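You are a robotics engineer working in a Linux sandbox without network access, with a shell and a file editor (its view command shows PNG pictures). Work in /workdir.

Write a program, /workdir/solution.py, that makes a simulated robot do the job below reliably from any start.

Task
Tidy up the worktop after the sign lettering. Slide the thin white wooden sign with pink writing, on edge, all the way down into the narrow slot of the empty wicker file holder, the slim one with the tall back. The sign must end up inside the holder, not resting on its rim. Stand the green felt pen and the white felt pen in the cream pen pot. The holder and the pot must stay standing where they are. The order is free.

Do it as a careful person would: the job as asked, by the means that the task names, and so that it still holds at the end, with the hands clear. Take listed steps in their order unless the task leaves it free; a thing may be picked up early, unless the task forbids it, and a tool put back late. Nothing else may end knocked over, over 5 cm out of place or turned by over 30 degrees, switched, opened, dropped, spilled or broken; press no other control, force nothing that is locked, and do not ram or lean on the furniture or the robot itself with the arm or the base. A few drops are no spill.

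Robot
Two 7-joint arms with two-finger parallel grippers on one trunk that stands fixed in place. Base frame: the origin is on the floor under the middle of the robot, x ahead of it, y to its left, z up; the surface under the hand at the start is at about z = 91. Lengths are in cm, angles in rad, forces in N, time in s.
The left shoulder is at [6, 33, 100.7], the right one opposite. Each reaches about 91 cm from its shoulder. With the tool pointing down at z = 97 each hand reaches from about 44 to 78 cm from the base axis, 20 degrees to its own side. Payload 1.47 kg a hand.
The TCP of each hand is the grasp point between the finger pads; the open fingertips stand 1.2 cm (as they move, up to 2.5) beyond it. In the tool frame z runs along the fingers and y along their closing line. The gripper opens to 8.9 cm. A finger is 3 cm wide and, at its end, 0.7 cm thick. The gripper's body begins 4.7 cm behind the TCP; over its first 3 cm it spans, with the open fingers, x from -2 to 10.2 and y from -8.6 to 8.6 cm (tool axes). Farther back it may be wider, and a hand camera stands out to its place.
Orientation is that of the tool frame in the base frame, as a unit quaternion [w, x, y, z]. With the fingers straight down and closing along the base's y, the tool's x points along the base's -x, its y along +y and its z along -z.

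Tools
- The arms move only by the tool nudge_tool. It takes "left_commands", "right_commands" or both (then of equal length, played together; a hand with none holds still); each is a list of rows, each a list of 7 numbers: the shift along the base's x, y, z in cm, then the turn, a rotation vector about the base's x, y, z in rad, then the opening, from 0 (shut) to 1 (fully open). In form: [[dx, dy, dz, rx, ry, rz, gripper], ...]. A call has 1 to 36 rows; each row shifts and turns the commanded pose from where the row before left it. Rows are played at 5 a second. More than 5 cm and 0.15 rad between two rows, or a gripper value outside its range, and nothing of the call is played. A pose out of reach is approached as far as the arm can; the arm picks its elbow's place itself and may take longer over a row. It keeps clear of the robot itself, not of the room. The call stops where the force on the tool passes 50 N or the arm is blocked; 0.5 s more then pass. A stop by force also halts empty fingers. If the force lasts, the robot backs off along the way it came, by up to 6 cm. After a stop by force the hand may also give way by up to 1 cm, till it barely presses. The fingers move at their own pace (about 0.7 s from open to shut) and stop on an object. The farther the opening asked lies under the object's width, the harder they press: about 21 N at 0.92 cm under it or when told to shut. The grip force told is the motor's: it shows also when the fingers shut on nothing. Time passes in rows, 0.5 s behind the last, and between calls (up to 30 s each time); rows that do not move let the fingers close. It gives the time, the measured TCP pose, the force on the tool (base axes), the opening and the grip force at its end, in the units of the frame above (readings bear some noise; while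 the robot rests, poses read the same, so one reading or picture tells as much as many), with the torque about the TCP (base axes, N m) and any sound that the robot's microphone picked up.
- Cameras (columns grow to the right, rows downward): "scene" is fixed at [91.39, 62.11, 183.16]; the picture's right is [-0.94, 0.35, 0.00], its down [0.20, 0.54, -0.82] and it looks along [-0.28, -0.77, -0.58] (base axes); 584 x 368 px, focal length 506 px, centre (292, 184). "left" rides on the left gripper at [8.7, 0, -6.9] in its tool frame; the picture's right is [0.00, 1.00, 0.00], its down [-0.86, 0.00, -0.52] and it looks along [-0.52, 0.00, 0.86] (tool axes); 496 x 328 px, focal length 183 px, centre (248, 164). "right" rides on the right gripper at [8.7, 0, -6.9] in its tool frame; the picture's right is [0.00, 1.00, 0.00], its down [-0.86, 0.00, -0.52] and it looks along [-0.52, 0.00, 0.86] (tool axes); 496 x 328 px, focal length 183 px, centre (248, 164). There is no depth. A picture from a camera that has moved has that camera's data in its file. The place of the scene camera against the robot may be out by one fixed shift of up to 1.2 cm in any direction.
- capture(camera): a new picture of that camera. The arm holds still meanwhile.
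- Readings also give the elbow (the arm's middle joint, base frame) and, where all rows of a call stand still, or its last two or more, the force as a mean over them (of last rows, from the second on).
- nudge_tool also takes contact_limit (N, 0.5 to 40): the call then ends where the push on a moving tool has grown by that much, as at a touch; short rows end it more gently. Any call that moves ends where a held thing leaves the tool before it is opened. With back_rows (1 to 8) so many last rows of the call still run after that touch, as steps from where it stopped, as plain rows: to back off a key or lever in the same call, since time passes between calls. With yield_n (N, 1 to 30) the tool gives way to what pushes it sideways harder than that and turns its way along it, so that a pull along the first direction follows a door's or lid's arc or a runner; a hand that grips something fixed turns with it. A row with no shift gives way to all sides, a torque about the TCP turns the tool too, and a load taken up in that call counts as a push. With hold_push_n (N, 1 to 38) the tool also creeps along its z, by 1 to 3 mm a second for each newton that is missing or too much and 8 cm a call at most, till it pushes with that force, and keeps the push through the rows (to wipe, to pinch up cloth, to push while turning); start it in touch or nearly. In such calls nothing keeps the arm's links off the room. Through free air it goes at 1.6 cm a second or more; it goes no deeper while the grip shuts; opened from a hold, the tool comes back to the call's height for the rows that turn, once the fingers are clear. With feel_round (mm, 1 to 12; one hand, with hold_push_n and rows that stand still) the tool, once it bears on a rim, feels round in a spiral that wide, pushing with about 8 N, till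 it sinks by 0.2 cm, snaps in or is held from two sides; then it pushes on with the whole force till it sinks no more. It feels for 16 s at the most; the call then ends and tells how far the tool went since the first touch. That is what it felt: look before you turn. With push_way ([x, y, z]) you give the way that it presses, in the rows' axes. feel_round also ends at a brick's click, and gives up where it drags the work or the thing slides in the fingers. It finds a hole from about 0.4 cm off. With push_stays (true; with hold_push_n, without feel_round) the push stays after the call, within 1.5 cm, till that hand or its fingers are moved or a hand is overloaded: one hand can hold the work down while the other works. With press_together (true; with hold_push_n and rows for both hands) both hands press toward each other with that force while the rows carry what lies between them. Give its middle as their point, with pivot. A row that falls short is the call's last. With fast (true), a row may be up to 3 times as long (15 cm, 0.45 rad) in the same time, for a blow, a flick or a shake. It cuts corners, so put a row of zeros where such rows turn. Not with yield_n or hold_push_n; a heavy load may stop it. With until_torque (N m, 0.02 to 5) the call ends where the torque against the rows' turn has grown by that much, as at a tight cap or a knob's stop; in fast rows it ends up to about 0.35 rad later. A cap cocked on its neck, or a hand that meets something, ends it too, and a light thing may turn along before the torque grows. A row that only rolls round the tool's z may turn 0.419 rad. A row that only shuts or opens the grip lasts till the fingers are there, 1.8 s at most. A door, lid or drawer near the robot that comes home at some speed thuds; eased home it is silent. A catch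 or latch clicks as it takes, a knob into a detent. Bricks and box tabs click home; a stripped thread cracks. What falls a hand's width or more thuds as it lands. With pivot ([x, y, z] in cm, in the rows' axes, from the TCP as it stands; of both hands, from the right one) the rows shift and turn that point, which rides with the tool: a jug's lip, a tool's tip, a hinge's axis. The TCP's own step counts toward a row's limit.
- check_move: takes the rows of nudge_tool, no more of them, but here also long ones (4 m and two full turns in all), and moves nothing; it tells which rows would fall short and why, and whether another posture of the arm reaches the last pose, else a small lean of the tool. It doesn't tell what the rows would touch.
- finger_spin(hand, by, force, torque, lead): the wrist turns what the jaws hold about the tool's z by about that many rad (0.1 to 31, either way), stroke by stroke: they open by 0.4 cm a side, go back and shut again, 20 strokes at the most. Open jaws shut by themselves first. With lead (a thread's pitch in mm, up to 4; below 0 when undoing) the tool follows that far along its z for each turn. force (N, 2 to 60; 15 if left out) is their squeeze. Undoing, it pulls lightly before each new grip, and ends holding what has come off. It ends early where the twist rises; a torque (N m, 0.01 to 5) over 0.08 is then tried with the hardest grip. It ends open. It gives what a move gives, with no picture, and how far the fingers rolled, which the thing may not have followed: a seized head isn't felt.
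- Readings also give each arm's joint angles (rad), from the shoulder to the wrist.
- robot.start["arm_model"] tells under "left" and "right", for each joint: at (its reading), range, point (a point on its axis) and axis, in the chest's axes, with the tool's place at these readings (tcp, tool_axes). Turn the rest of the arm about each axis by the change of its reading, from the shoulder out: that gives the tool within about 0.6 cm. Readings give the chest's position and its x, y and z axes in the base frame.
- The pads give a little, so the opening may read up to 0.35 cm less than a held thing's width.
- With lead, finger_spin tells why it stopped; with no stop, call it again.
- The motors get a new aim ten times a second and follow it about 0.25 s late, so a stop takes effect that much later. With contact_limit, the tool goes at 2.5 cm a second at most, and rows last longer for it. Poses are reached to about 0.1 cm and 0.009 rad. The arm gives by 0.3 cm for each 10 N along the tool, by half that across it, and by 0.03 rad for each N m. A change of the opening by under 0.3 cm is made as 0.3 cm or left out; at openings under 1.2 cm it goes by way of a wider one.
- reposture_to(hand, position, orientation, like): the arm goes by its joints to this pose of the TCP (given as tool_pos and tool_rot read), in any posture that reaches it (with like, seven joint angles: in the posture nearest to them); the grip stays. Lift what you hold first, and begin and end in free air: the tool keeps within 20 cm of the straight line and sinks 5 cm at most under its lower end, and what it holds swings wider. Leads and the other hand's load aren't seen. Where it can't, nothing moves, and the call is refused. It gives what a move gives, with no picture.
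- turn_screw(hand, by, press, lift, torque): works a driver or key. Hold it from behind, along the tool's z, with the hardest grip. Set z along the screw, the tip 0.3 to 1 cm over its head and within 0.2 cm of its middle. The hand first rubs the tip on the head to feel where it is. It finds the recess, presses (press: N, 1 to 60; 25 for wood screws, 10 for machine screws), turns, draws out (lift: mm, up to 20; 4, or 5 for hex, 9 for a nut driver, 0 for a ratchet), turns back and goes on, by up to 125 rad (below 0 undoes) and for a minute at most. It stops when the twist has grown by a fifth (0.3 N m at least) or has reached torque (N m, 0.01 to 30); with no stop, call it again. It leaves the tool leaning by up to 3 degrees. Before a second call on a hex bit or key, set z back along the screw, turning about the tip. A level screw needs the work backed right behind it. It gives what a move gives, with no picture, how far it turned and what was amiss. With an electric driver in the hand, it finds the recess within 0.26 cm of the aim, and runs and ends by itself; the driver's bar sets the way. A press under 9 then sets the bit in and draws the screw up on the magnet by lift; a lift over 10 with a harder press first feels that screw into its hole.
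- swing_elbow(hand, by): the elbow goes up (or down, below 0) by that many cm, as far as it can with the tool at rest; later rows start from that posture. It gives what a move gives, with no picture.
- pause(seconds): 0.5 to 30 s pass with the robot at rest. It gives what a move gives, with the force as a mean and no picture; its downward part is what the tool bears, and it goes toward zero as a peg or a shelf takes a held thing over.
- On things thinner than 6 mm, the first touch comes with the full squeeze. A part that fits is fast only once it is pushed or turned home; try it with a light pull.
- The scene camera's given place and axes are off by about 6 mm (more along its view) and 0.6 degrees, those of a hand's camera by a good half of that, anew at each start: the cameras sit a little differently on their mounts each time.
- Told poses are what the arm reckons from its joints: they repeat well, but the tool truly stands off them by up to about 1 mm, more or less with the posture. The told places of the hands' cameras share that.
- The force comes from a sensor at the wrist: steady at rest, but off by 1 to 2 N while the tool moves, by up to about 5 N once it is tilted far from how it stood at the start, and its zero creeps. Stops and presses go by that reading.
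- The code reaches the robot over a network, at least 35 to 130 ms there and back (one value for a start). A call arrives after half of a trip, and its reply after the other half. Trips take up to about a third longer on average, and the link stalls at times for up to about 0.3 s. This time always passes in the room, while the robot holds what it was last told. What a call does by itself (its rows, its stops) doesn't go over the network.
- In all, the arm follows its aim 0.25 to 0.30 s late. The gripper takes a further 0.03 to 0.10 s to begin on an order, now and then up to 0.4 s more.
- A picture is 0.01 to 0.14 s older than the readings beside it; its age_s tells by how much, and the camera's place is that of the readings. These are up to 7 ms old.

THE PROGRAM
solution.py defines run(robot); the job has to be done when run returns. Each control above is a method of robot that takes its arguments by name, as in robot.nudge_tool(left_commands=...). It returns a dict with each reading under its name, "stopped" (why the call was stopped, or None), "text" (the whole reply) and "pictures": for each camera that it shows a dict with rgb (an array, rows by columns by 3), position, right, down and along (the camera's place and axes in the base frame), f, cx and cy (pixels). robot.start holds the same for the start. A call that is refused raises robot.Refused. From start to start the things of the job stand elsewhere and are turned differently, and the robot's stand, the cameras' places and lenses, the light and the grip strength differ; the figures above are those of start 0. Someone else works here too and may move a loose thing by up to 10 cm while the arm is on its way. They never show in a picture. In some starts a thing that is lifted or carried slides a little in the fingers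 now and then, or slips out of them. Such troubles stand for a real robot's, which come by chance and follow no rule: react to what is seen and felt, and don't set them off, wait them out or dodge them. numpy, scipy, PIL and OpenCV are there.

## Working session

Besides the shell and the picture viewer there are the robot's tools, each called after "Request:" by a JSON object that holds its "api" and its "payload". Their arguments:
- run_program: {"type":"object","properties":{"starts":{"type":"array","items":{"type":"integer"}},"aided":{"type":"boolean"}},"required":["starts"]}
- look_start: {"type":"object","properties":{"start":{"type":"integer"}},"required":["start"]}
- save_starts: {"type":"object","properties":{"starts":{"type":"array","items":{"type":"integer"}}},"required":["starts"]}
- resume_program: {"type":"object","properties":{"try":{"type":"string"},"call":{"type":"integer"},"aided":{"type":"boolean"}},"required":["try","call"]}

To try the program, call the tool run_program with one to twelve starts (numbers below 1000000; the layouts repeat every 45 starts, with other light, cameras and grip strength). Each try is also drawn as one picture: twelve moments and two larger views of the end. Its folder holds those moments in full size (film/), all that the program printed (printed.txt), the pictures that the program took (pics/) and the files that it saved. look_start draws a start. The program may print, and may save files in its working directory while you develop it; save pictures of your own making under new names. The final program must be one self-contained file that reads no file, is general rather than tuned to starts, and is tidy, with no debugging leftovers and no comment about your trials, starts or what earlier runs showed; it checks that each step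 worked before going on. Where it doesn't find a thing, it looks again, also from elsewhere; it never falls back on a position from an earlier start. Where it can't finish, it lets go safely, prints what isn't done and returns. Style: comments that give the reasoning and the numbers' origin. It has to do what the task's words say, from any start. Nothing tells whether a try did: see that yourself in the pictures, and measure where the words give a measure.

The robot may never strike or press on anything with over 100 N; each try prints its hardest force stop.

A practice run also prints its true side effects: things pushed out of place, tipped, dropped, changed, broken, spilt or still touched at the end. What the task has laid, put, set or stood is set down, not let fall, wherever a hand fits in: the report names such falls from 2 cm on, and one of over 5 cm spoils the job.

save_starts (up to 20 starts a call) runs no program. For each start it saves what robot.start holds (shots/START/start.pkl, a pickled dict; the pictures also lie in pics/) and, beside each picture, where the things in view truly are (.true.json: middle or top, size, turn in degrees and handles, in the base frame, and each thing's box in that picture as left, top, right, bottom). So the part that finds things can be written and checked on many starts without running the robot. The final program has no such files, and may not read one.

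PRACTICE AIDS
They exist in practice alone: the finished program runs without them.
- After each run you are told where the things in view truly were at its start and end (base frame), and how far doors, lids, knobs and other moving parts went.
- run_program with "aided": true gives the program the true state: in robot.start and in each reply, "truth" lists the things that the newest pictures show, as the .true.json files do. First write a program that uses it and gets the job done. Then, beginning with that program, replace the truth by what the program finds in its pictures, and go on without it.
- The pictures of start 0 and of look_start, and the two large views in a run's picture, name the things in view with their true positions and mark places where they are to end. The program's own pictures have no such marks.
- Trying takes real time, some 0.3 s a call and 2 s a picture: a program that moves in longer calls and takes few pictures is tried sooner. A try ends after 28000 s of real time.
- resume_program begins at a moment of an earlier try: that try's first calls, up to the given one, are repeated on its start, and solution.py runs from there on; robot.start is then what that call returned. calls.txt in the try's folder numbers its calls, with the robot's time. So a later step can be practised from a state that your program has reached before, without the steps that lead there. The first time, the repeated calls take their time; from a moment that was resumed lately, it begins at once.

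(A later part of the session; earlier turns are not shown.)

```bash
cd /workdir; ls; ls dev; ls dev/src; wc -l dev/src/*; ls runs | tail -20; cat runs/036_start1016/printed.txt; ls runs/036_start1016/pics | head -100
```

```text
dev
pics
runs
shots
solution.py
start0
base.py
bk.py
common.py
ed.py
final.sh
fitgeo.py
found.pkl
head.txt
kin.py
layouts.py
lib.py
m.png
m1.png
m2.png
m3.png
mk.sh
mont.py
pots.pkl
pr.sh
showlog.py
src
src_v1
src_v2
src_v3
src_v4
src_v5
src_v6
summ.py
t1.py
t10.py
t11.py
t12.py
t13.py
t14.py
t15.py
t16.py
t17.py
t18.py
t19.py
t2.py
t20.py
t21.py
t22.py
t23.py
t24.py
t25.py
t26.py
t27.py
t28.py
t29.py
t3.py
t30.py
t31.py
t32.py
t33.py
t34.py
t35.py
t36.py
t37.py
t38.py
t39.py
t4.py
t40.py
t41.py
t42.py
t43.py
t44.py
t45.py
t46.py
t47.py
t48.py
t49.py
t5.py
t50.py
t51.py
t52.py
t53.py
t54.py
t55.py
t56.py
t57.py
t58.py
t59.py
t6.py
t7.py
t8.py
t9.py
v1.py
x1.py
x10.py
x11.py
x12.py
x2.py
x3.py
x4.py
x5.py
x6.py
x7.py
x8.py
x9.py
a_core.py
b_view.py
c_things.py
d_plan.py
e_robot.py
f_scene.py
g_job.py
x_survey.py
z_dev.py
  264 dev/src/a_core.py
  119 dev/src/b_view.py
  246 dev/src/c_things.py
  310 dev/src/d_plan.py
   90 dev/src/e_robot.py
  277 dev/src/f_scene.py
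  382 dev/src/g_job.py
   36 dev/src/x_survey.py
   62 dev/src/z_dev.py
 1786 total
032_start51
032_start56
032_start59
032_start60
032_start61
033_start49
034_start61
035_start61
036_start1000
036_start1004
036_start1008
036_start1012
036_start1016
036_start1020
036_start1024
036_start1028
036_start1032
036_start1036
036_start1040
036_start1044
The green pen: it has slid in the fingers.
The sign: it slipped out of the fingers.
000_left.json
000_left.png
000_right.json
000_right.png
000_scene.json
000_scene.png
017_right.json
017_right.png
022_right.json
022_right.png
026_right.json
026_right.png
039_left.json
039_left.png
043_left.json
043_left.png
048_left.json
048_left.png
049_scene.json
049_scene.png
058_scene.json
058_scene.png
059_left.json
059_left.png
060_right.json
060_right.png
063_scene.json
063_scene.png
064_left.json
064_left.png
065_right.json
065_right.png
068_scene.json
068_scene.png
069_left.json
069_left.png
070_right.json
070_right.png
091_scene.json
091_scene.png
092_left.json
092_left.png
093_right.json
093_right.png
095_right.json
095_right.png
102_left.json
102_left.png
107_left.json
107_left.png
112_left.json
112_left.png
113_scene.json
113_scene.png
114_scene.json
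114_scene.png
115_left.json
115_left.png
116_right.json
116_right.png
125_scene.json
125_scene.png
126_left.json
126_left.png
127_right.json
127_right.png
132_scene.json
132_scene.png
133_left.json
133_left.png
134_right.json
134_right.png
142_right.json
142_right.png
146_right.json
146_right.png
151_right.json
151_right.png
158_left.json
158_left.png
162_left.json
162_left.png
166_left.json
166_left.png
168_scene.json
168_scene.png
174_scene.json
174_scene.png
175_left.json
175_left.png
176_right.json
176_right.png
179_scene.json
179_scene.png
180_left.json
180_left.png
181_right.json
181_right.png
184_scene.json
184_scene.png
```

```bash
cd /workdir; cat dev/src/g_job.py
```

```text
# ---------------------------------------------------------------- the job

def lookout(hand, x, y, z, yaw, pitch):
    """A tool pose `pitch` degrees up from straight down, camera on top; given for the left arm."""
    side = 1 if hand == "left" else -1
    return shift((x, side * y, z)) @ turn(Z, np.radians(side * yaw)) @ turn(Y, np.radians(180 - pitch)) @ turn(Z, np.pi)


# Lookouts high over the things: from the side, from the front, and from where an idle arm waits.
# Their turns differ widely, which the calibration needs.
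PARK = (38, 44, 135, -40, 70)
LOOKOUTS = ((44, 24, 127, 90, 10), (48, 16, 132, 0, 55), PARK)
ELSEWHERE = ((64, 22, 134, -10, 45), (56, 42, 132, 10, 30), PARK)
WORKTOP = box(np.eye(4), (20, -200, 0), (200, 200, TOP))
UNSEEN = box(np.eye(4), (20, -200, 0), (200, 200, TOP + BACK_TOP))  # where anything might stand
TRIES = 15  # for each thing; being stuck counts as three


class Job:
    def __init__(self, robot):
        self.arms, self.scene = Arms(robot), Scene()
        self.grips = {name: sign_grips() if name == "sign" else pen_grips(END_SPOTS + CARRY_SPOTS) for name in VESSELS}
        # For a pen that lies across the reach of a leaning hand.
        self.skew_grips = pen_grips([spot for spot in CARRY_SPOTS if abs(spot[1]) > 0.5], SKEWS)
        self.carried = self.grip = None  # name of the held thing, and the grip on it as last measured
        self.balked = []  # places that a thing would not go down to

    # -------- moving and looking

    def obstacles(self, hand, without=(), parked=False):
        other = OTHER[hand]
        q = postures(other, lookout(other, *PARK))[0] if parked else self.arms.joints(other)
        return arm_boxes(other, q) + self.scene.boxes(without)

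    def track(self):
        """Moves the carried thing's known pose along with the hand."""
        if self.arms.holding:
            self.scene.poses[self.carried] = self.arms.tool(self.arms.holding) @ inverse(self.grip.pose)

    def travel(self, hand, goal):
        """Takes an arm to a posture. A carried thing keeps low and well inside the worktop's edge, in case it slips."""
        balls, without, load = hand_balls(self.arms.width(hand)), [], None
        if self.arms.holding == hand:
            load = thing_balls(shape_of(self.carried), inverse(self.grip.pose))
            balls, without = np.vstack([balls, load]), [self.carried]

        def toll(tools):
            if load is None:
                return np.zeros(len(tools))
            return 12 * self.scene.risk(place(tools, load[:, :3]).mean(1))

        floor = WORKTOP if "holder" in self.scene.poses else UNSEEN
        way = route(hand, self.arms.joints(hand), goal, balls, self.obstacles(hand, without) + [floor], toll)
        self.arms.along(hand, way)
        self.track()

    def go_to(self, hand, spot):
        pose = lookout(hand, *spot)
        if apart(self.arms.tool(hand), pose)[0] > 1:
            self.travel(hand, postures(hand, pose)[0])

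    def tour(self, lookouts):
        """Pictures from each free hand at the lookouts, and from the scene camera; the arms end parked."""
        views = []
        for hand in sorted(HANDS, key=lambda h: abs(self.arms.tool(h)[Y, 3])):
            if hand == self.arms.holding:
                views.append(self.arms.view(hand))
                continue
            for spot in lookouts:
                try:
                    self.go_to(hand, spot)
                    views.append(self.arms.view(hand))
                except Trouble as trouble:
                    print(f"A lookout is left out: {trouble}.")
        return views + [self.arms.view("scene")]

    def survey(self, views):
        """Finds everything in these pictures, and looks from elsewhere too if something does not show."""
        if self.scene.survey(views, self.arms.holding and self.carried):
            views = views + self.tour(ELSEWHERE)
            self.scene.survey(views, self.arms.holding and self.carried)

    def begin(self):
        """Lifts both hands over the things, calibrates the cameras and finds everything."""
        arms = self.arms
        views = [arms.view(name, picture) for name, picture in arms.robot.start["pictures"].items()]
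        for hand in HANDS:
            tool = arms.tool(hand)
            arms.straight(hand, raised(tool, max(TOP + BACK_TOP + 5 - tool[Z, 3], 0)), 3)
            arms.set_fingers(hand, 0)
        views += self.tour(LOOKOUTS)
        speckles = calibrate(views, arms.mounts)
        self.survey(views)
        self.scene.map_worktop(speckles, views)

    # -------- planning

    def ways(self, name, places, holds, taking):
        """The visits to the places for each (hand, grip) that has any."""
        obstacles = {hand: self.obstacles(hand, [name], parked=True) for hand in HANDS}
        found = {}
        for hand, grip in holds if places else ():
            hold, width = (grip.coming, grip.gaping) if taking else (grip.pose, grip.loose)
            if some := visits(hand, hold, places, hand_balls(width), obstacles[hand]):
                found[hand, grip] = some
        return found

    def holds(self, name):
        return list(itertools.product(HANDS, self.grips[name]))

    def goals(self, name):
        """The places for a thing in its vessel, with regard to what comes after it and where it would not go down."""
        scene, goals = self.scene, self.scene.goals(name)
        for later in VESSELS.keys() & scene.poses.keys() - scene.stowed - {name}:
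            if VESSELS[later] == VESSELS[name] and (takes := self.takes(later, scene.poses[later])):
                goals = leaving_room(goals, takes, scene.boxes([name, later]))
        for balked in self.balked:
            goals = [goal._replace(cost=goal.cost + 3 * np.allclose(goal.low, balked, atol=0.7)) for goal in goals]
        return goals

    def plan(self, name, takes, indirect):
        """The easiest move into the thing's vessel, and True; None if there is none.

        If no grip serves at both ends and `indirect` allows it: the easiest move to a
        bare place from which another grip does, and False.
        """
        goals = self.goals(name)
        if move := easiest(takes, self.ways(name, goals, takes, False)):
            return move, True
        puts = self.ways(name, goals, self.holds(name), False) if indirect and takes else {}
        for stance in STANCES[shape_of(name)][:3] if puts else ():
            found = []
            for rest in self.scene.rests(name, stance.pose):
                move = easiest(takes, self.ways(name, [rest], takes, False))
                if move and (onward := easiest(self.ways(name, lifts(shape_of(name), rest.low), puts, True), puts)):
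                    found.append((move.cost + onward.cost, move))
                    if len(found) == 8:
                        break
            if found:
                return min(found, key=lambda result: result[0])[1], False
        return None

    def takes(self, name, pose):
        return self.ways(name, lifts(shape_of(name), pose), self.holds(name), True)

    def skew_takes(self, name):
        """The ways to take a pen with fingers that come askew, where it has room to turn."""
        boxes, balls, found = self.scene.boxes([name]), thing_balls(PEN, np.eye(4)), {}
        places = lifts(PEN, self.scene.poses[name])
        # The balls are 0.45 cm thicker than the pen, and a graze of 0.3 cm only pushes it aside.
        needed = min(room(places[0].low, balls, boxes), -0.45) - 0.3
        for grip in self.skew_grips:
            free = [lift for lift in places if room(lift.low @ grip.turning, balls, boxes).min() > needed]
            found.update(self.ways(name, free, [(hand, grip) for hand in HANDS], True))
        return found

    def plan_drag(self, name):
        """The hand, press and visit of the best drag after which there is a plan, or else of the best of all."""
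        possible = []
        for drag in self.scene.drags(name):
            grips = presses(shape_of(name), drag.low, difference(drag.low, drag.high)[0])
            ways = self.ways(name, [drag], list(itertools.product(HANDS, grips)), True)
            if choices := [(hand, grip, visit) for hand, grip in ways for visit in ways[hand, grip]]:
                possible.append(min(choices, key=lambda choice: choice[1].cost + choice[2].cost))
                if self.plan(name, self.takes(name, drag.high), True):
                    return possible[-1]
        if not possible:
            raise Stuck("the fingers can neither grip it nor drag it nearer")
        return possible[0]

    # -------- taking and putting

    def approach(self, name, hand, grip, visit):
        """Brings the fingers in front of a grip, looks once more, and returns the tool's pose for the grip."""
        self.scene.poses[name] = visit.place.low
        self.go_to(OTHER[hand], PARK)
        self.arms.set_fingers(hand, grip.gaping)
        self.travel(hand, visit.back)
        self.scene.confirm(name, self.arms.views())
        return self.scene.poses[name] @ grip.coming

    def drag(self, name):
        """Draws a lying thing that no grip serves for to a better place."""
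        arms, (hand, grip, visit) = self.arms, self.plan_drag(name)
        goal, way = self.approach(name, hand, grip, visit), difference(visit.place.low, visit.place.high)[0]
        note('drag', name, self.scene.poses[name], way, goal)
        if not arms.straight(hand, raised(goal, 1), 0.8, 4):
            arms.straight(hand, raised(goal, -1), 0.2, 3)
        if abs(arms.tool(hand)[Z, 3] - goal[Z, 3]) < 0.6:
            arms.wipe(hand, way)
            self.scene.poses[name] = shift(way) @ self.scene.poses[name]
        note('dragged', name, self.scene.poses[name], arms.readings[hand + '_contact_force'])
        arms.straight(hand, drawn_back(raised(arms.tool(hand), 1)), 0.8)

    def measure_hold(self, views):
        hand = self.arms.holding
        self.track()
        tool = self.arms.tool(hand)
        self.scene.confirm_hold(self.carried, views, tool @ shift((0, 0, fingertip(self.arms.width(hand)) - 1)))
        self.grip = self.grip.at(inverse(self.scene.poses[self.carried]) @ tool)

    def take(self, name, move):
        arms, scene, hand, grip = self.arms, self.scene, move.hand, move.grip
        goal = self.approach(name, hand, grip, move.take)
        try:
            if arms.straight(hand, goal @ shift((0, 0, -3))) or arms.straight(hand, goal, 0.5, 4):
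                grip.cost += 1
                raise Trouble("the fingers met something on the way to it")
            scene.confirm(name, arms.views(), covered=True)  # someone may have moved it while the fingers came
            arms.set_fingers(hand, 0)
            note('shut', name, arms.width(hand), arms.readings[hand + '_contact_force'])
            if arms.width(hand) < SHUT:
                scene.missed.append(scene.poses[name])
            if abs(arms.width(hand) - grip.held) > 0.23 + 0.1 * grip.held:
                grip.cost += 1
                raise Trouble(f"the fingers shut to {arms.width(hand):.1f} cm, not to {grip.held}")
        except Trouble:
            arms.set_fingers(hand, grip.gaping)
            arms.straight(hand, drawn_back(goal))
            raise
        arms.holding, self.carried, self.grip = hand, name, grip
        scene.handled.add(name)
        arms.straight(hand, raised(goal, LIFT), 0.8)

    def lower(self, goal):
        """Lowers the held thing toward a pose until it touches; tells how high above that pose it is then."""
        arms, hand = self.arms, self.arms.holding
        tool = goal @ self.grip.pose
        # The force reads up to 2 N wrong in motion, so the last stretch, with the finer limit, is slow.
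        touched = arms.straight(hand, raised(tool, 0.7), 0.5, 2.5) or arms.straight(hand, raised(tool, -1.2), 0.12, 1.5)
        self.track()
        note('down', self.carried, touched, self.scene.poses[self.carried], arms.tool(hand)[:3, 3] - tool[:3, 3], arms.readings[hand + '_contact_force'])
        return arms.tool(hand)[Z, 3] - tool[Z, 3] if touched else -np.inf

    def let_go(self):
        hand, self.arms.holding, self.carried = self.arms.holding, None, None
        self.arms.set_fingers(hand, self.grip.loose)
        self.arms.straight(hand, drawn_back(self.arms.tool(hand)), 0.8)

    def put(self, visit, vessel):
        """Sets the held thing down in a vessel, or on the worktop if that is None."""
        arms, scene, hand, name = self.arms, self.scene, self.arms.holding, self.carried
        self.travel(hand, visit.high)
        views, planned = arms.views(), self.grip.pose
        self.measure_hold(views)
        distance, angle = apart(planned, self.grip.pose)
        if distance > 2.5 or angle > 0.2:
            raise Trouble("it has slid in the fingers")
        moved = scene.confirm(vessel, views) if vessel else np.eye(4)
        high = moved @ visit.place.high @ self.grip.pose
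        arms.straight(hand, high, 0.8)
        if apart(arms.tool(hand), high)[0] > 0.5:
            self.balked.append(visit.place.low)
            raise Trouble("the arm does not get over the place")
        height = self.lower(moved @ visit.place.low)
        try:
            if abs(height) > 1:
                self.balked.append(visit.place.low)
                raise Trouble("it did not come to rest at the right depth")
            if vessel:  # on the worktop beside a vessel that has been moved, the touch would feel the same
                scene.confirm(vessel, arms.views())
        except Trouble:
            arms.straight(hand, high, 0.8)
            raise
        self.let_go()

    def stow(self, name, indirect):
        """Brings a thing one move nearer to its vessel, from the worktop or from the hand."""
        arms, scene = self.arms, self.scene
        if not arms.holding:
            if name not in scene.poses:
                raise Stuck("it was not found")
            plan = self.plan(name, self.takes(name, scene.poses[name]), indirect)
            if not plan and not indirect:
                raise Stuck("no grip serves to bring it there in one move")
            if not plan and shape_of(name) is PEN:
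                plan = self.plan(name, self.skew_takes(name), True)
            if not plan:
                return self.drag(name)
            move = plan[0]
            note('plan', move.cost, move.hand, move.grip.held, move.grip.pose[:3, 2], move.take.back, move.put.high)
            self.take(name, move)
        hand = arms.holding
        self.measure_hold(arms.views())
        plan = self.plan(name, {(hand, self.grip): [Visit(None, 0, arms.joints(hand), None)]}, True)
        if not plan:
            raise Stuck("this grip does not serve to bring it there")
        move, final = plan
        note('plan2', move.cost, final, move.put.high, move.put.place.low[:3, 3])
        self.put(move.put, VESSELS[name] if final else None)
        if final:
            scene.stowed.add(name)

    def plan_aside(self):
        """A visit that sets the held thing on bare worktop, as nearly the way it rests as the grip allows; or None."""
        hand, name, shape = self.arms.holding, self.carried, shape_of(self.carried)
        balls = hand_balls(self.grip.loose)
        for share in (0, 0.15, 0.3, 0.5, 1):  # of the way from how it rests to how it hangs
            up = (1 - share) * STANCES[shape][0].pose[Z, :3] + share * self.scene.poses[name][Z, :3]
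            stance = inverse(aim(NONE, up, (0.1, 1, 0)))
            lowest = place(stance, np.concatenate(shape.corners))[:, Z].min()
            fingers = (place(stance @ self.grip.pose, balls[:, :3])[:, Z] - 1.2 * balls[:, 3]).min()
            for rest in self.scene.rests(name, raised(stance, -min(lowest, fingers))) if fingers > lowest - 0.8 else ():
                if ways := self.ways(name, [rest], [(hand, self.grip)], False):
                    return min(ways[hand, self.grip], key=lambda visit: visit.cost)
        return None

    def set_aside(self):
        """Empties the hand: on bare worktop if it can, or else straight down on what is below."""
        arms, name = self.arms, self.carried
        for _ in range(3):
            try:
                if arms.holding and (visit := self.plan_aside()):
                    self.put(visit, None)
            except Trouble as trouble:
                print(f"In setting the {name} aside: {trouble}.")
        if arms.holding:
            arms.straight(arms.holding, raised(arms.tool(arms.holding), -40), 0.5, 2.5)
            self.let_go()

    def recover(self, afresh):
        """After a trouble: lets things settle, gets the hands clear of them and looks at everything again.

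        To begin `afresh`, what is still held is set aside first.
        """
        arms, scene, name = self.arms, self.scene, self.carried
        arms.wait(1.5)
        self.track()
        if arms.holding and afresh:
            self.set_aside()
        for hand in HANDS:
            if hand != arms.holding and arms.tool(hand)[Z, 3] < TOP + 20:
                arms.straight(hand, raised(arms.tool(hand), LIFT), 0.8, 4)
        if name and not arms.holding:
            self.carried = None
            scene.poses.pop(name, None)
            scene.find(name, arms.views())  # so that the arms keep off it on their way
        self.survey(self.tour(LOOKOUTS))

    def work(self):
        """Stows the things in turn. One that gives trouble waits for the others, unless it is in the hand."""
        tries, troubles = Counter(), 0  # the troubles in a row
        while waiting := [name for name in VESSELS if name not in self.scene.stowed and tries[name] < TRIES]:
            name = self.carried if self.carried in waiting else min(waiting, key=tries.__getitem__)
            try:
                if troubles:
                    self.recover(afresh=troubles % 3 == 0 or self.carried != name)
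                if name not in self.scene.stowed:
                    self.stow(name, tries[name] > 0 or len(waiting) == 1)
                    self.survey(self.tour(LOOKOUTS))  # takes out of `stowed` what does not show in its vessel
                tries[name], troubles = tries[name] + 1, 0
            except Trouble as trouble:
                print(f"The {name}: {trouble}.")
                note('TROUBLE', name)
                weight = 3 if isinstance(trouble, Stuck) else 1
                tries[name], troubles = tries[name] + weight, troubles + weight

    def finish(self):
        """Leaves the hands empty and clear of the things."""
        for hand in sorted(HANDS, key=lambda hand: hand != self.arms.holding):
            try:
                self.set_aside()
                self.go_to(hand, PARK)
            except Trouble as trouble:
                print(f"In finishing: {trouble}.")


def run(robot):
    job = Job(robot)
    try:
        job.begin()
        job.work()
    except Trouble as trouble:
        print(f"Stopped: {trouble}.")
    finally:
        job.finish()
    for name, vessel in VESSELS.items():
        if name not in job.scene.stowed:
            print(f"Not done: the {name} was not seen to be in the {vessel}.")
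    note('RESULT', job.scene.stowed)
```

```bash
cd /workdir; cat dev/src/d_plan.py; cat dev/mont.py; sed -n 60,130p runs/036_start1016/calls.txt | cut -c1-200
```

```text
# ---------------------------------------------------------------- grips, places and ways

# A thing's pose where it rests, its pose clear above that, and how poor a choice the place is.
Place = namedtuple("Place", "low high cost")
# A way for an arm to hold a thing at a place: its postures clear above, and drawn back from the grip.
Visit = namedtuple("Visit", "place cost high back")
Move = namedtuple("Move", "cost hand grip take put")
LIFT = 5.0  # how far a thing goes straight up from the worktop


class Grip:
    """A way to hold a thing: the tool's pose in the thing's frame, and the fingers' widths.

    They come `gaping` wide, shut to `held`, and let go by opening to `loose`.
    `turning` are the poses, in its own frame, through which the shutting fingers push the thing.
    """

    def __init__(self, pose, held, gaping, loose, cost, turning=np.eye(4)[None]):
        self.pose, self.held, self.gaping, self.loose, self.cost = pose, held, gaping, loose, cost
        self.turning, self.coming = turning, turning[-1] @ pose

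    def at(self, pose):
        """The same grip, as it really sits."""
        return Grip(pose, self.held, self.gaping, self.loose, 0)


def grip_at(tips, z, y, held, *more):
    return Grip(aim(tips, z, y) @ shift((0, 0, -fingertip(held))), held, *more)


def sign_grips():
    """Grips on the hanger's neck, which stays above the holder's rim, and on the board's corners.

    On the neck the pads must keep off the sloping cord below, which would squeeze the sign out.
    """
    up, across = unit((CROWN - KNEE) * (0, 1, 1)), np.array([1.0, 0, 0])
    knee, grips = KNEE * (0, 1, 1), []
    for flip in (1, -1):
        # Shut across the neck's width; an edge of the 3 cm pads crosses it a little above the knee,
        # or halfway up for a sign that has fallen against the holder's rim.
        for above, cost, leans in ((0.3, 0, np.arange(-150, 101, 12.5)), (0.9, 4, np.arange(-113, 38, 25))):
            for lean in np.radians(leans):
                z = np.array([0, np.sin(lean), -np.cos(lean)])
                side = np.cross(across, z)
                slant = up @ side
                offset = 1.06 * slant * side if -up @ z > abs(slant) else 1.5 * np.sign(slant) * side + 0.75 * z
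                tips = knee + above * up + offset
                grips.append(grip_at(tips, z, flip * across, 2.7, 4.2, 3.6, cost + 0.15 * lean ** 2))
        for lean in np.radians(np.arange(-60, 61, 15)):
            # Shut flat on the neck, which lets the hand come from along the board.
            z = np.sin(lean) * across - np.cos(lean) * up
            grips.append(grip_at(knee + 1.15 * up + 1.1 * z, z, flip * np.cross(up, across), 0.4, 2.0, 2.0, 1.5))
        for lean, end in itertools.product(np.radians([0, 30, 55, 80]), (1, -1)):
            z = np.array([-end * np.sin(lean), 0, -np.cos(lean)])
            grips.append(grip_at((end * 7.9, 0, 7.2) + z, z, (0, flip, 0), 0.6, 2.6, 2.6, 1.0))
    return grips


def pen_grips(spots, skews=(0,)):
    """Grips on a pen that lies with its x axis down, the fingertips just off the worktop.

    A spot is how far along the pen the pads' lowest corners go, how far the hand leans along it (which
    reaches farther), and a cost. Fingers that come askew turn the pen into line as they shut.
    All let go narrowly, as other pens may stand close by.
    """
    grips = []
    for (at, lean, cost), skew, flip in itertools.product(spots, skews, (1, -1)):
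        z, x = np.array([np.cos(lean), 0, -np.sin(lean)]), np.array([np.sin(lean), 0, np.cos(lean)])
        tips = (PEN_RADIUS - 0.12, 0, at) - np.copysign(1.5, lean) * x
        gaping = (2.3 + 2 * abs(np.sin(skew))) / np.cos(skew)  # some 2 cm of a leaning pad are as low as the pen
        turning = shift((0, 0, at)) @ turn(X, np.linspace(0, skew, 6)) @ shift((0, 0, -at))
        # Flipped, the hand's camera is on top at the pot, and sees the pen against the dark worktop.
        cost += 6 * lean ** 2 + 16 * skew ** 2 + (flip > 0)
        grips.append(grip_at(tips, z, (0, flip, 0), 1.0, gaping, 1.7, cost, turning))
    return grips


# Held at its +z end, the fingers stay above the pot's rim when the pen stands on the pot's floor.
END_SPOTS = [(PEN_HALF + 0.2 - lean, lean, 0) for lean in (0, 0.25, 0.5, 0.75, 1.0)]
# These only serve to bring it to a better place.
CARRY_SPOTS = [(at, lean, 1) for at in (0.5, 3.5, 5.5) for lean in (-1.0, -0.7, -0.35, 0, 0.35, 0.7, 1.0)
               if at < 5 or lean < 0]
# From about 0.6 rad on, the sloping pads may ride up on the pen and turn it only part of the way.
SKEWS = (-0.75, -0.55, -0.35, 0.35, 0.55, 0.75)


def presses(shape, pose, way):
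    """How shut fingertips can drag a lying thing along a way: on top of the board, or like a rake behind a pen.

    A rake that overhangs by more than 0.7 rad would wedge the pen against the worktop,
    and one far off the pen's middle would mainly turn it.
    """
    if shape is SIGN:
        bearings, leans = np.radians(np.arange(-120, 121, 30)), (0.35, 0.7, 1.0) if abs(pose[Z, Y]) > 0.95 else ()
        spots = [(pose @ shift((x, np.sign(pose[Z, Y]) * BOARD[Y], z)), 0) for x in (-6.5, 0, 6.5) for z in (2, 6.5)]
    else:
        behind = np.cross(pose[:3, Z], (0, 0, 1))
        behind *= -np.sign(behind @ way)
        bearings, leans = [np.arctan2(behind[Y], behind[X])], (0, 0.35, 0.7) if -behind @ unit(way) > 0.75 else ()
        beside = shift(1.35 * behind + (0, 0, 0.15 - PEN_RADIUS)) @ pose
        spots = [(beside @ shift((0, 0, z)), abs(z)) for z in (-5, -2.5, 0, 2.5, 5)]
    # The spot is where the fingertips' lowest corners go.
    return [Grip(inverse(pose) @ shift(spot[:3, 3]) @ turn(Z, bearing) @ turn(Y, np.pi - lean)
                 @ shift((-1.5, 0, -fingertip(0))) @ turn(Z, roll), 0, 0, 0, cost + lean)
            for (spot, cost), bearing, lean, roll in itertools.product(spots, bearings, leans, (0, np.pi))]


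def lifts(shape, pose):
    """The places from which a thing can be lifted: a pen may be taken at either end."""
    alike = [pose, pose @ turn(X, np.pi)] if shape is PEN else [pose]
    return [Place(low, raised(low, LIFT), 0) for low in alike]


def slot_places(holder):
    """Where the sign may stand in the holder.

    The slot's floor is 19.7 by 7.2 cm and the tall back overhangs it by 1.3 cm, which
    leaves the 18 cm board little play; a little askew it has more. It enters 0.7 cm farther
    from the back, and more askew, as the mouth is wider. Tilted backward, it brings the
    neck 3 cm nearer to a hand that could not reach otherwise.
    """
    places = []
    # Degrees askew and tilted at the floor, the same at the mouth, and the cost.
    entries = ((14, 0, 19, 0, 0), (19, 0, 24, 0, 0.8), (7, 0, 12, 0, 1), (18, 4, 21, 11, 2.5), (16, 4, 11, 15, 2.5))
    for flip, way, (*angles, cost) in itertools.product((np.pi / 2, -np.pi / 2), (1, -1), entries):
        skew, tilt, skew_high, tilt_high = np.radians(angles)
        low = shift((0, -0.55, HOLDER_FLOOR)) @ turn(Z, flip + way * skew) @ turn(X, -tilt)
        high = shift((0, -1.25, RIM + 1.2)) @ turn(Z, flip + way * skew_high) @ turn(X, -tilt_high)
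        places.append(Place(holder @ low, holder @ high, cost))
    return places


def crowded(gap, upright):
    """The cost of passing close by a pen in the pot; an upright one falls at the least touch."""
    return 6 * np.maximum(1 - gap / (1.0 if upright else 0.5), 0) ** 2


def pot_places(pot, standing):
    """Where a pen may stand in the pot: the places that leave most room to the pens in it.

    Best it leans straight outward on the rim with its foot near the middle. The farther
    out the foot is, the sooner the pen rolls along the rim and knocks the others over.
    """
    found, axis = [], np.array([(0, 0, z) for z in range(15)])
    # How far out the pen is at the floor and at the rim, and the cost. It touches the rim at 3.25 cm.
    slants = ((0.7, 3.05, 0), (1.2, 3.05, 0), (0, 3.05, 0.2), (-1.5, 3.05, 1), (1.6, 3.05, 1.6), (2.4, 2.4, 3))
    for bearing, (foot, mouth, cost) in itertools.product(np.radians(np.arange(0, 360, 15)), slants):
        low = np.array([foot, 0, POT_FLOOR + 0.05])
        pose = shift(pot[:3, 3]) @ turn(Z, bearing) @ aim(low, (mouth, 0, POT_HEIGHT) - low, (0, 1, 0))
        for pen in standing:
            swept = place(inverse(pen), place(pose, axis)[:, None] + axis)
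            cost += crowded(PEN.gap(swept).min() - PEN_RADIUS, pen[Z, Z] > 0.998)
        found.append((cost, pose @ shift((0, 0, PEN_HALF))))
    rolls = turn(Z, np.radians(np.arange(0, 360, 12)))
    return [Place(low, raised(low, 2 * PEN_HALF + 1.2), cost)
            for cost, pose in sorted(found, key=lambda result: result[0])[:60] for low in pose @ rolls]


def thing_boxes(shape, pose):
    if shape is HOLDER:
        return [box(pose, (-5.9, -12.1, 0), (-4.7, 12.1, RIM)), box(pose, (4.7, -12.1, 0), (5.9, 12.1, RIM)),
                box(pose, (-5.9, -12.1, 0), (5.9, -10.9, RIM)), box(pose, (-5.7, 8.4, 0), (5.7, 11.8, BACK_TOP))]
    if shape is POT:  # four bars that make an octagon
        return [box(pose @ turn(Z, k * np.pi / 4), (-POT_RADIUS, -1.7, 0), (POT_RADIUS, 1.7, POT_HEIGHT))
                for k in range(4)]
    if shape is SIGN:
        return [box(pose, (-BOARD[X], -BOARD[Y], 0), BOARD), box(pose, (-5, 0, BOARD[Z]), (5, 3.4, 15.3))]
    return [box(pose, (-PEN_RADIUS, -PEN_RADIUS, -PEN_HALF), (PEN_RADIUS, PEN_RADIUS, PEN_HALF))]


def thing_balls(shape, pose):
    """A carried thing as balls."""
    if shape is SIGN:
        points = [(x, 0, z) for x in np.linspace(-8.3, 8.3, 7) for z in (0.7, 4.2, 7.8)] + [(-4, 1, 11), (4, 1, 11)]
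    else:
        points = [(0, 0, z) for z in np.linspace(-6.5, 6.5, 7)]
    return np.c_[place(pose, points), np.ones(len(points))]


def room(poses, balls, obstacles):
    """Least gap between the obstacles and balls that ride with each of the poses."""
    centres = place(poses, balls[:, :3])
    return np.min([(box_gap(obstacle, centres) - balls[:, 3]).min(-1) for obstacle in obstacles], 0)


def drawn_back(tool):
    """The pose from which the fingers go straight to a grip, and to which they leave it."""
    return raised(tool, 1.5) @ shift((0, 0, -5))


def cramped(gap):
    """The cost of passing things closely."""
    return 0.7 * np.maximum(2 - gap, 0) ** 2 + 4 * np.maximum(0.8 - gap, 0)


def promising(hand, lows, highs, costs, balls, obstacles):
    """Indices of the tool poses in reach where the hand alone has room: the best few from each direction."""
    far = np.maximum(stretch(hand, lows), stretch(hand, highs))
    index = np.flatnonzero(far < np.linalg.norm(UPPER) + np.linalg.norm(FORE))
    if not len(index):
        return []
    gap = room(lows[index], balls, obstacles)
    rank = costs[index] + cramped(gap) + 0.3 * np.maximum(far[index] - 60, 0)
    best = {}
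    for i in index[gap > 0.2][np.argsort(rank[gap > 0.2])]:
        best.setdefault(tuple(np.round(lows[i, :3, 1:3] * (1, 4)).ravel()), []).append(i)
    return [i for similar in best.values() for i in similar[:3]]


def visits(hand, hold, places, balls, obstacles):
    """The ways to have the tool at `hold` on a thing at places, such that it can go straight up, and straight back."""
    lows, highs, costs = map(np.array, zip(*places))
    lows, highs = lows @ hold, highs @ hold
    index, chosen = [], []
    for i in promising(hand, lows, highs, costs, balls, obstacles):
        q = postures(hand, lows[i])
        if len(q):
            q = q[clearance(hand, q, balls, obstacles) > 0.2]
        for _ in range(5):  # the easiest postures that differ clearly
            if len(q):
                index.append(i)
                chosen.append(q[0])
                q = q[np.abs(q - q[0]).max(1) > 0.45]
    if not index:
        return []
    up, can_rise = follow(hand, np.array(chosen), highs[index], 4)
    out, can_leave = follow(hand, np.array(chosen), drawn_back(lows[index]), 2)
    paths = np.concatenate([up, out], 1)
    gap = clearance(hand, paths, balls, obstacles).min(1)
    cost = costs[index] + strain(paths).max(1) + cramped(gap)
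    return [Visit(places[index[k]], cost[k], up[k, -1], out[k, -1])
            for k in np.flatnonzero(can_rise & can_leave & (gap > 0.2))]


def leaving_room(places, takes, obstacles):
    """Places in the pot, each with the cost added of the best one that it leaves to a second pen and its hand."""
    lows, _, costs = map(np.array, zip(*places))
    tools = np.array([lows @ grip.pose for _, grip in takes])
    far = np.array([stretch(hand, lows @ grip.pose) for hand, grip in takes])
    ranks = np.array([costs + grip.cost + min(take.cost for take in takes[hand, grip]) for hand, grip in takes])
    balls = hand_balls(next(iter(takes))[1].loose)
    ranks += 0.1 * np.maximum(far - 59, 0) ** 2 + cramped(room(tools, balls, obstacles))
    _, samples, spots = np.unique(lows[:, :3, 3].round(3), axis=0, return_index=True, return_inverse=True)
    # The best hands for each spot; a spot's places differ only in how the pen is rolled.
    best = [np.argsort(np.where(spots.ravel() == k, ranks, np.inf), None)[:30] for k in range(len(samples))]
    ranks, tools = ranks.ravel()[best], tools.reshape(-1, 4, 4)[best]
    axes = place(lows[samples], [(0, 0, z) for z in range(-7, 8)])
    left = np.array([(ranks + cramped(room(tools, balls, thing_boxes(PEN, first)))
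                      + crowded(PEN.gap(place(inverse(first), axes)).min(1, keepdims=True) - PEN_RADIUS, False)).min()
                     for first in lows[samples]])
    return [spot._replace(cost=spot.cost + more) for spot, more in zip(places, left[spots.ravel()] - left.min())]


def easiest(takes, puts):
    """The move of least cost, given the visits for each hand and grip at its two ends; None if there is none."""
    moves = [Move(take.cost + put.cost + grip.cost + 0.15 * np.abs(take.high - put.high).sum(), hand, grip, take, put)
             for hand, grip in takes for take in takes[hand, grip] for put in puts.get((hand, grip), [])]
    return min(moves, key=lambda move: move.cost, default=None)


def cheapest_way(hand, nodes, balls, obstacles, toll, patience):
    """The way from the first posture to the second through the others, with 3 cm of room or as much as the ends have.

    Stretches are tested only as they come up, for `patience` rounds; None if no way is clear by then.
    `toll` tells what it costs besides to pass each of some tool poses.
    """
    gaps = clearance(hand, nodes, balls, obstacles)
    nodes = np.vstack([nodes[:2], nodes[2:][in_range(nodes[2:]) & (gaps[2:] > min(1.5, gaps[:2].min()))]])
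    tools = tool_at(hand, nodes)
    tolls, measures = toll(tools), np.c_[nodes, tools[:, :3, 3] / 15]  # 15 cm take about as long as a radian
    spans = np.linalg.norm(measures[:, None] - measures, axis=-1) + 0.15
    costs, tested = spans * (1 + (tolls[:, None] + tolls) / 2), np.eye(len(nodes), dtype=bool)
    for _ in range(patience):
        total, before = dijkstra(costs, indices=0, return_predecessors=True)
        if total[1] > 1e5:
            break
        way = [1]
        while way[0]:
            way.insert(0, before[way[0]])
        untested = [(a, b) for a, b in zip(way, way[1:]) if not tested[a, b]]
        if not untested:
            return nodes[way]
        for a, b in untested:
            passed = np.linspace(nodes[a], nodes[b], int(np.linalg.norm(nodes[a] - nodes[b]) / 0.03) + 3)
            needed = np.minimum((gaps[:2] - 0.3 + 3 * np.linalg.norm(passed[:, None] - nodes[:2], axis=-1)).min(1), 3)
            clear = (clearance(hand, passed, balls, obstacles) > needed).all()
            costs[a, b] = costs[b, a] = spans[a, b] * (1 + toll(tool_at(hand, passed)).mean()) if clear else 1e6
            tested[a, b] = tested[b, a] = True
    return None


def route(hand, start, goal, balls, obstacles, toll):
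    """Postures that lead from start to goal, out of a wide net; with a toll to pay, out of ever finer ones after it."""
    chance, count = np.random.default_rng(0), 250
    line = start + chance.uniform(-0.2, 1.2, (count, 1)).clip(0, 1) * (goal - start)
    aside = np.c_[chance.normal(0, 8, (count, 2)), chance.uniform(-15, 25, count).clip(0)]
    shifted = follow(hand, line, shift(aside) @ tool_at(hand, line), 4)[0][:, -1]
    nodes = np.vstack([start, goal, shifted, line + chance.normal(0, 0.45, line.shape)])
    way = cheapest_way(hand, nodes, balls, obstacles, toll, 2000)
    if way is None:
        raise Trouble(f"there is no clear way for the {hand} arm")
    for spread in (0.2, 0.1, 0.05) if toll(tool_at(hand, way)).any() else ():
        at = chance.uniform(0, len(way) - 1, 100)
        line = way[at.astype(int)] + (at % 1)[:, None] * np.diff(way, axis=0)[at.astype(int)]
        near = line + chance.normal(0, spread, line.shape) * chance.uniform(0, 1, (100, 1))
        better = cheapest_way(hand, np.vstack([start, goal, way[1:-1], near]), balls, obstacles, toll, 120)
        way = way if better is None else better
    return way
import sys,pickle,numpy as np,cv2
from PIL import Image
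a,b=int(sys.argv[1]),int(sys.argv[2]); cam=sys.argv[3]
ims=[]
for s in range(a,b):
    d=pickle.load(open(f'shots/{s}/start.pkl','rb'))
    im=d['pictures'][cam]['rgb'].copy()
    im=cv2.resize(im,(584,368))
    cv2.putText(im,str(s),(5,25),0,0.8,(255,255,0),2)
    ims.append(im)
while len(ims)%3: ims.append(ims[0]*0)
Image.fromarray(np.vstack([np.hstack(ims[i:i+3]) for i in range(0,len(ims),3)])).save('dev/m.png')
60 79.0 s capture
61 81.7 s reposture_to
62 82.6 s reposture_to
63 83.5 s reposture_to
64 84.5 s reposture_to
65 85.4 s reposture_to
66 86.4 s reposture_to
67 87.5 s reposture_to
68 88.7 s reposture_to
69 89.8 s reposture_to
70 91.0 s reposture_to
71 92.3 s reposture_to
72 93.5 s reposture_to
73 94.5 s reposture_to
74 95.5 s reposture_to
75 96.6 s reposture_to
76 97.6 s reposture_to
77 98.8 s reposture_to
78 98.9 s capture
79 99.1 s capture
80 99.2 s capture
81 101.7 s pause
82 101.8 s capture
83 103.4 s reposture_to
84 105.0 s reposture_to
85 106.5 s reposture_to
86 108.0 s reposture_to
87 109.5 s reposture_to
88 109.7 s capture
89 111.1 s reposture_to
90 112.5 s reposture_to
91 113.8 s reposture_to
92 113.9 s capture
93 115.4 s reposture_to
94 116.9 s reposture_to
95 118.3 s reposture_to
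96 118.4 s capture
97 118.5 s capture
98 121.8 s capture
99 122.0 s capture
100 122.1 s capture
101 127.9 s reposture_to
102 128.9 s reposture_to
103 130.0 s reposture_to
104 131.3 s reposture_to
105 132.4 s reposture_to
106 133.4 s reposture_to
107 134.6 s reposture_to
108 134.7 s capture
109 134.9 s capture
110 135.0 s capture
111 136.2 s nudge_tool
112 142.8 s nudge_tool
113 145.7 s nudge_tool
114 145.8 s capture
115 146.0 s capture
116 146.1 s capture
117 147.7 s nudge_tool
118 149.9 s nudge_tool
119 151.3 s reposture_to
120 152.9 s reposture_to
121 154.2 s reposture_to
122 155.5 s reposture_to
123 155.7 s capture
124 157.0 s reposture_to
125 158.4 s reposture_to
126 159.8 s reposture_to
127 159.9 s capture
128 161.4 s reposture_to
129 162.8 s reposture_to
130 164.2 s reposture_to
```

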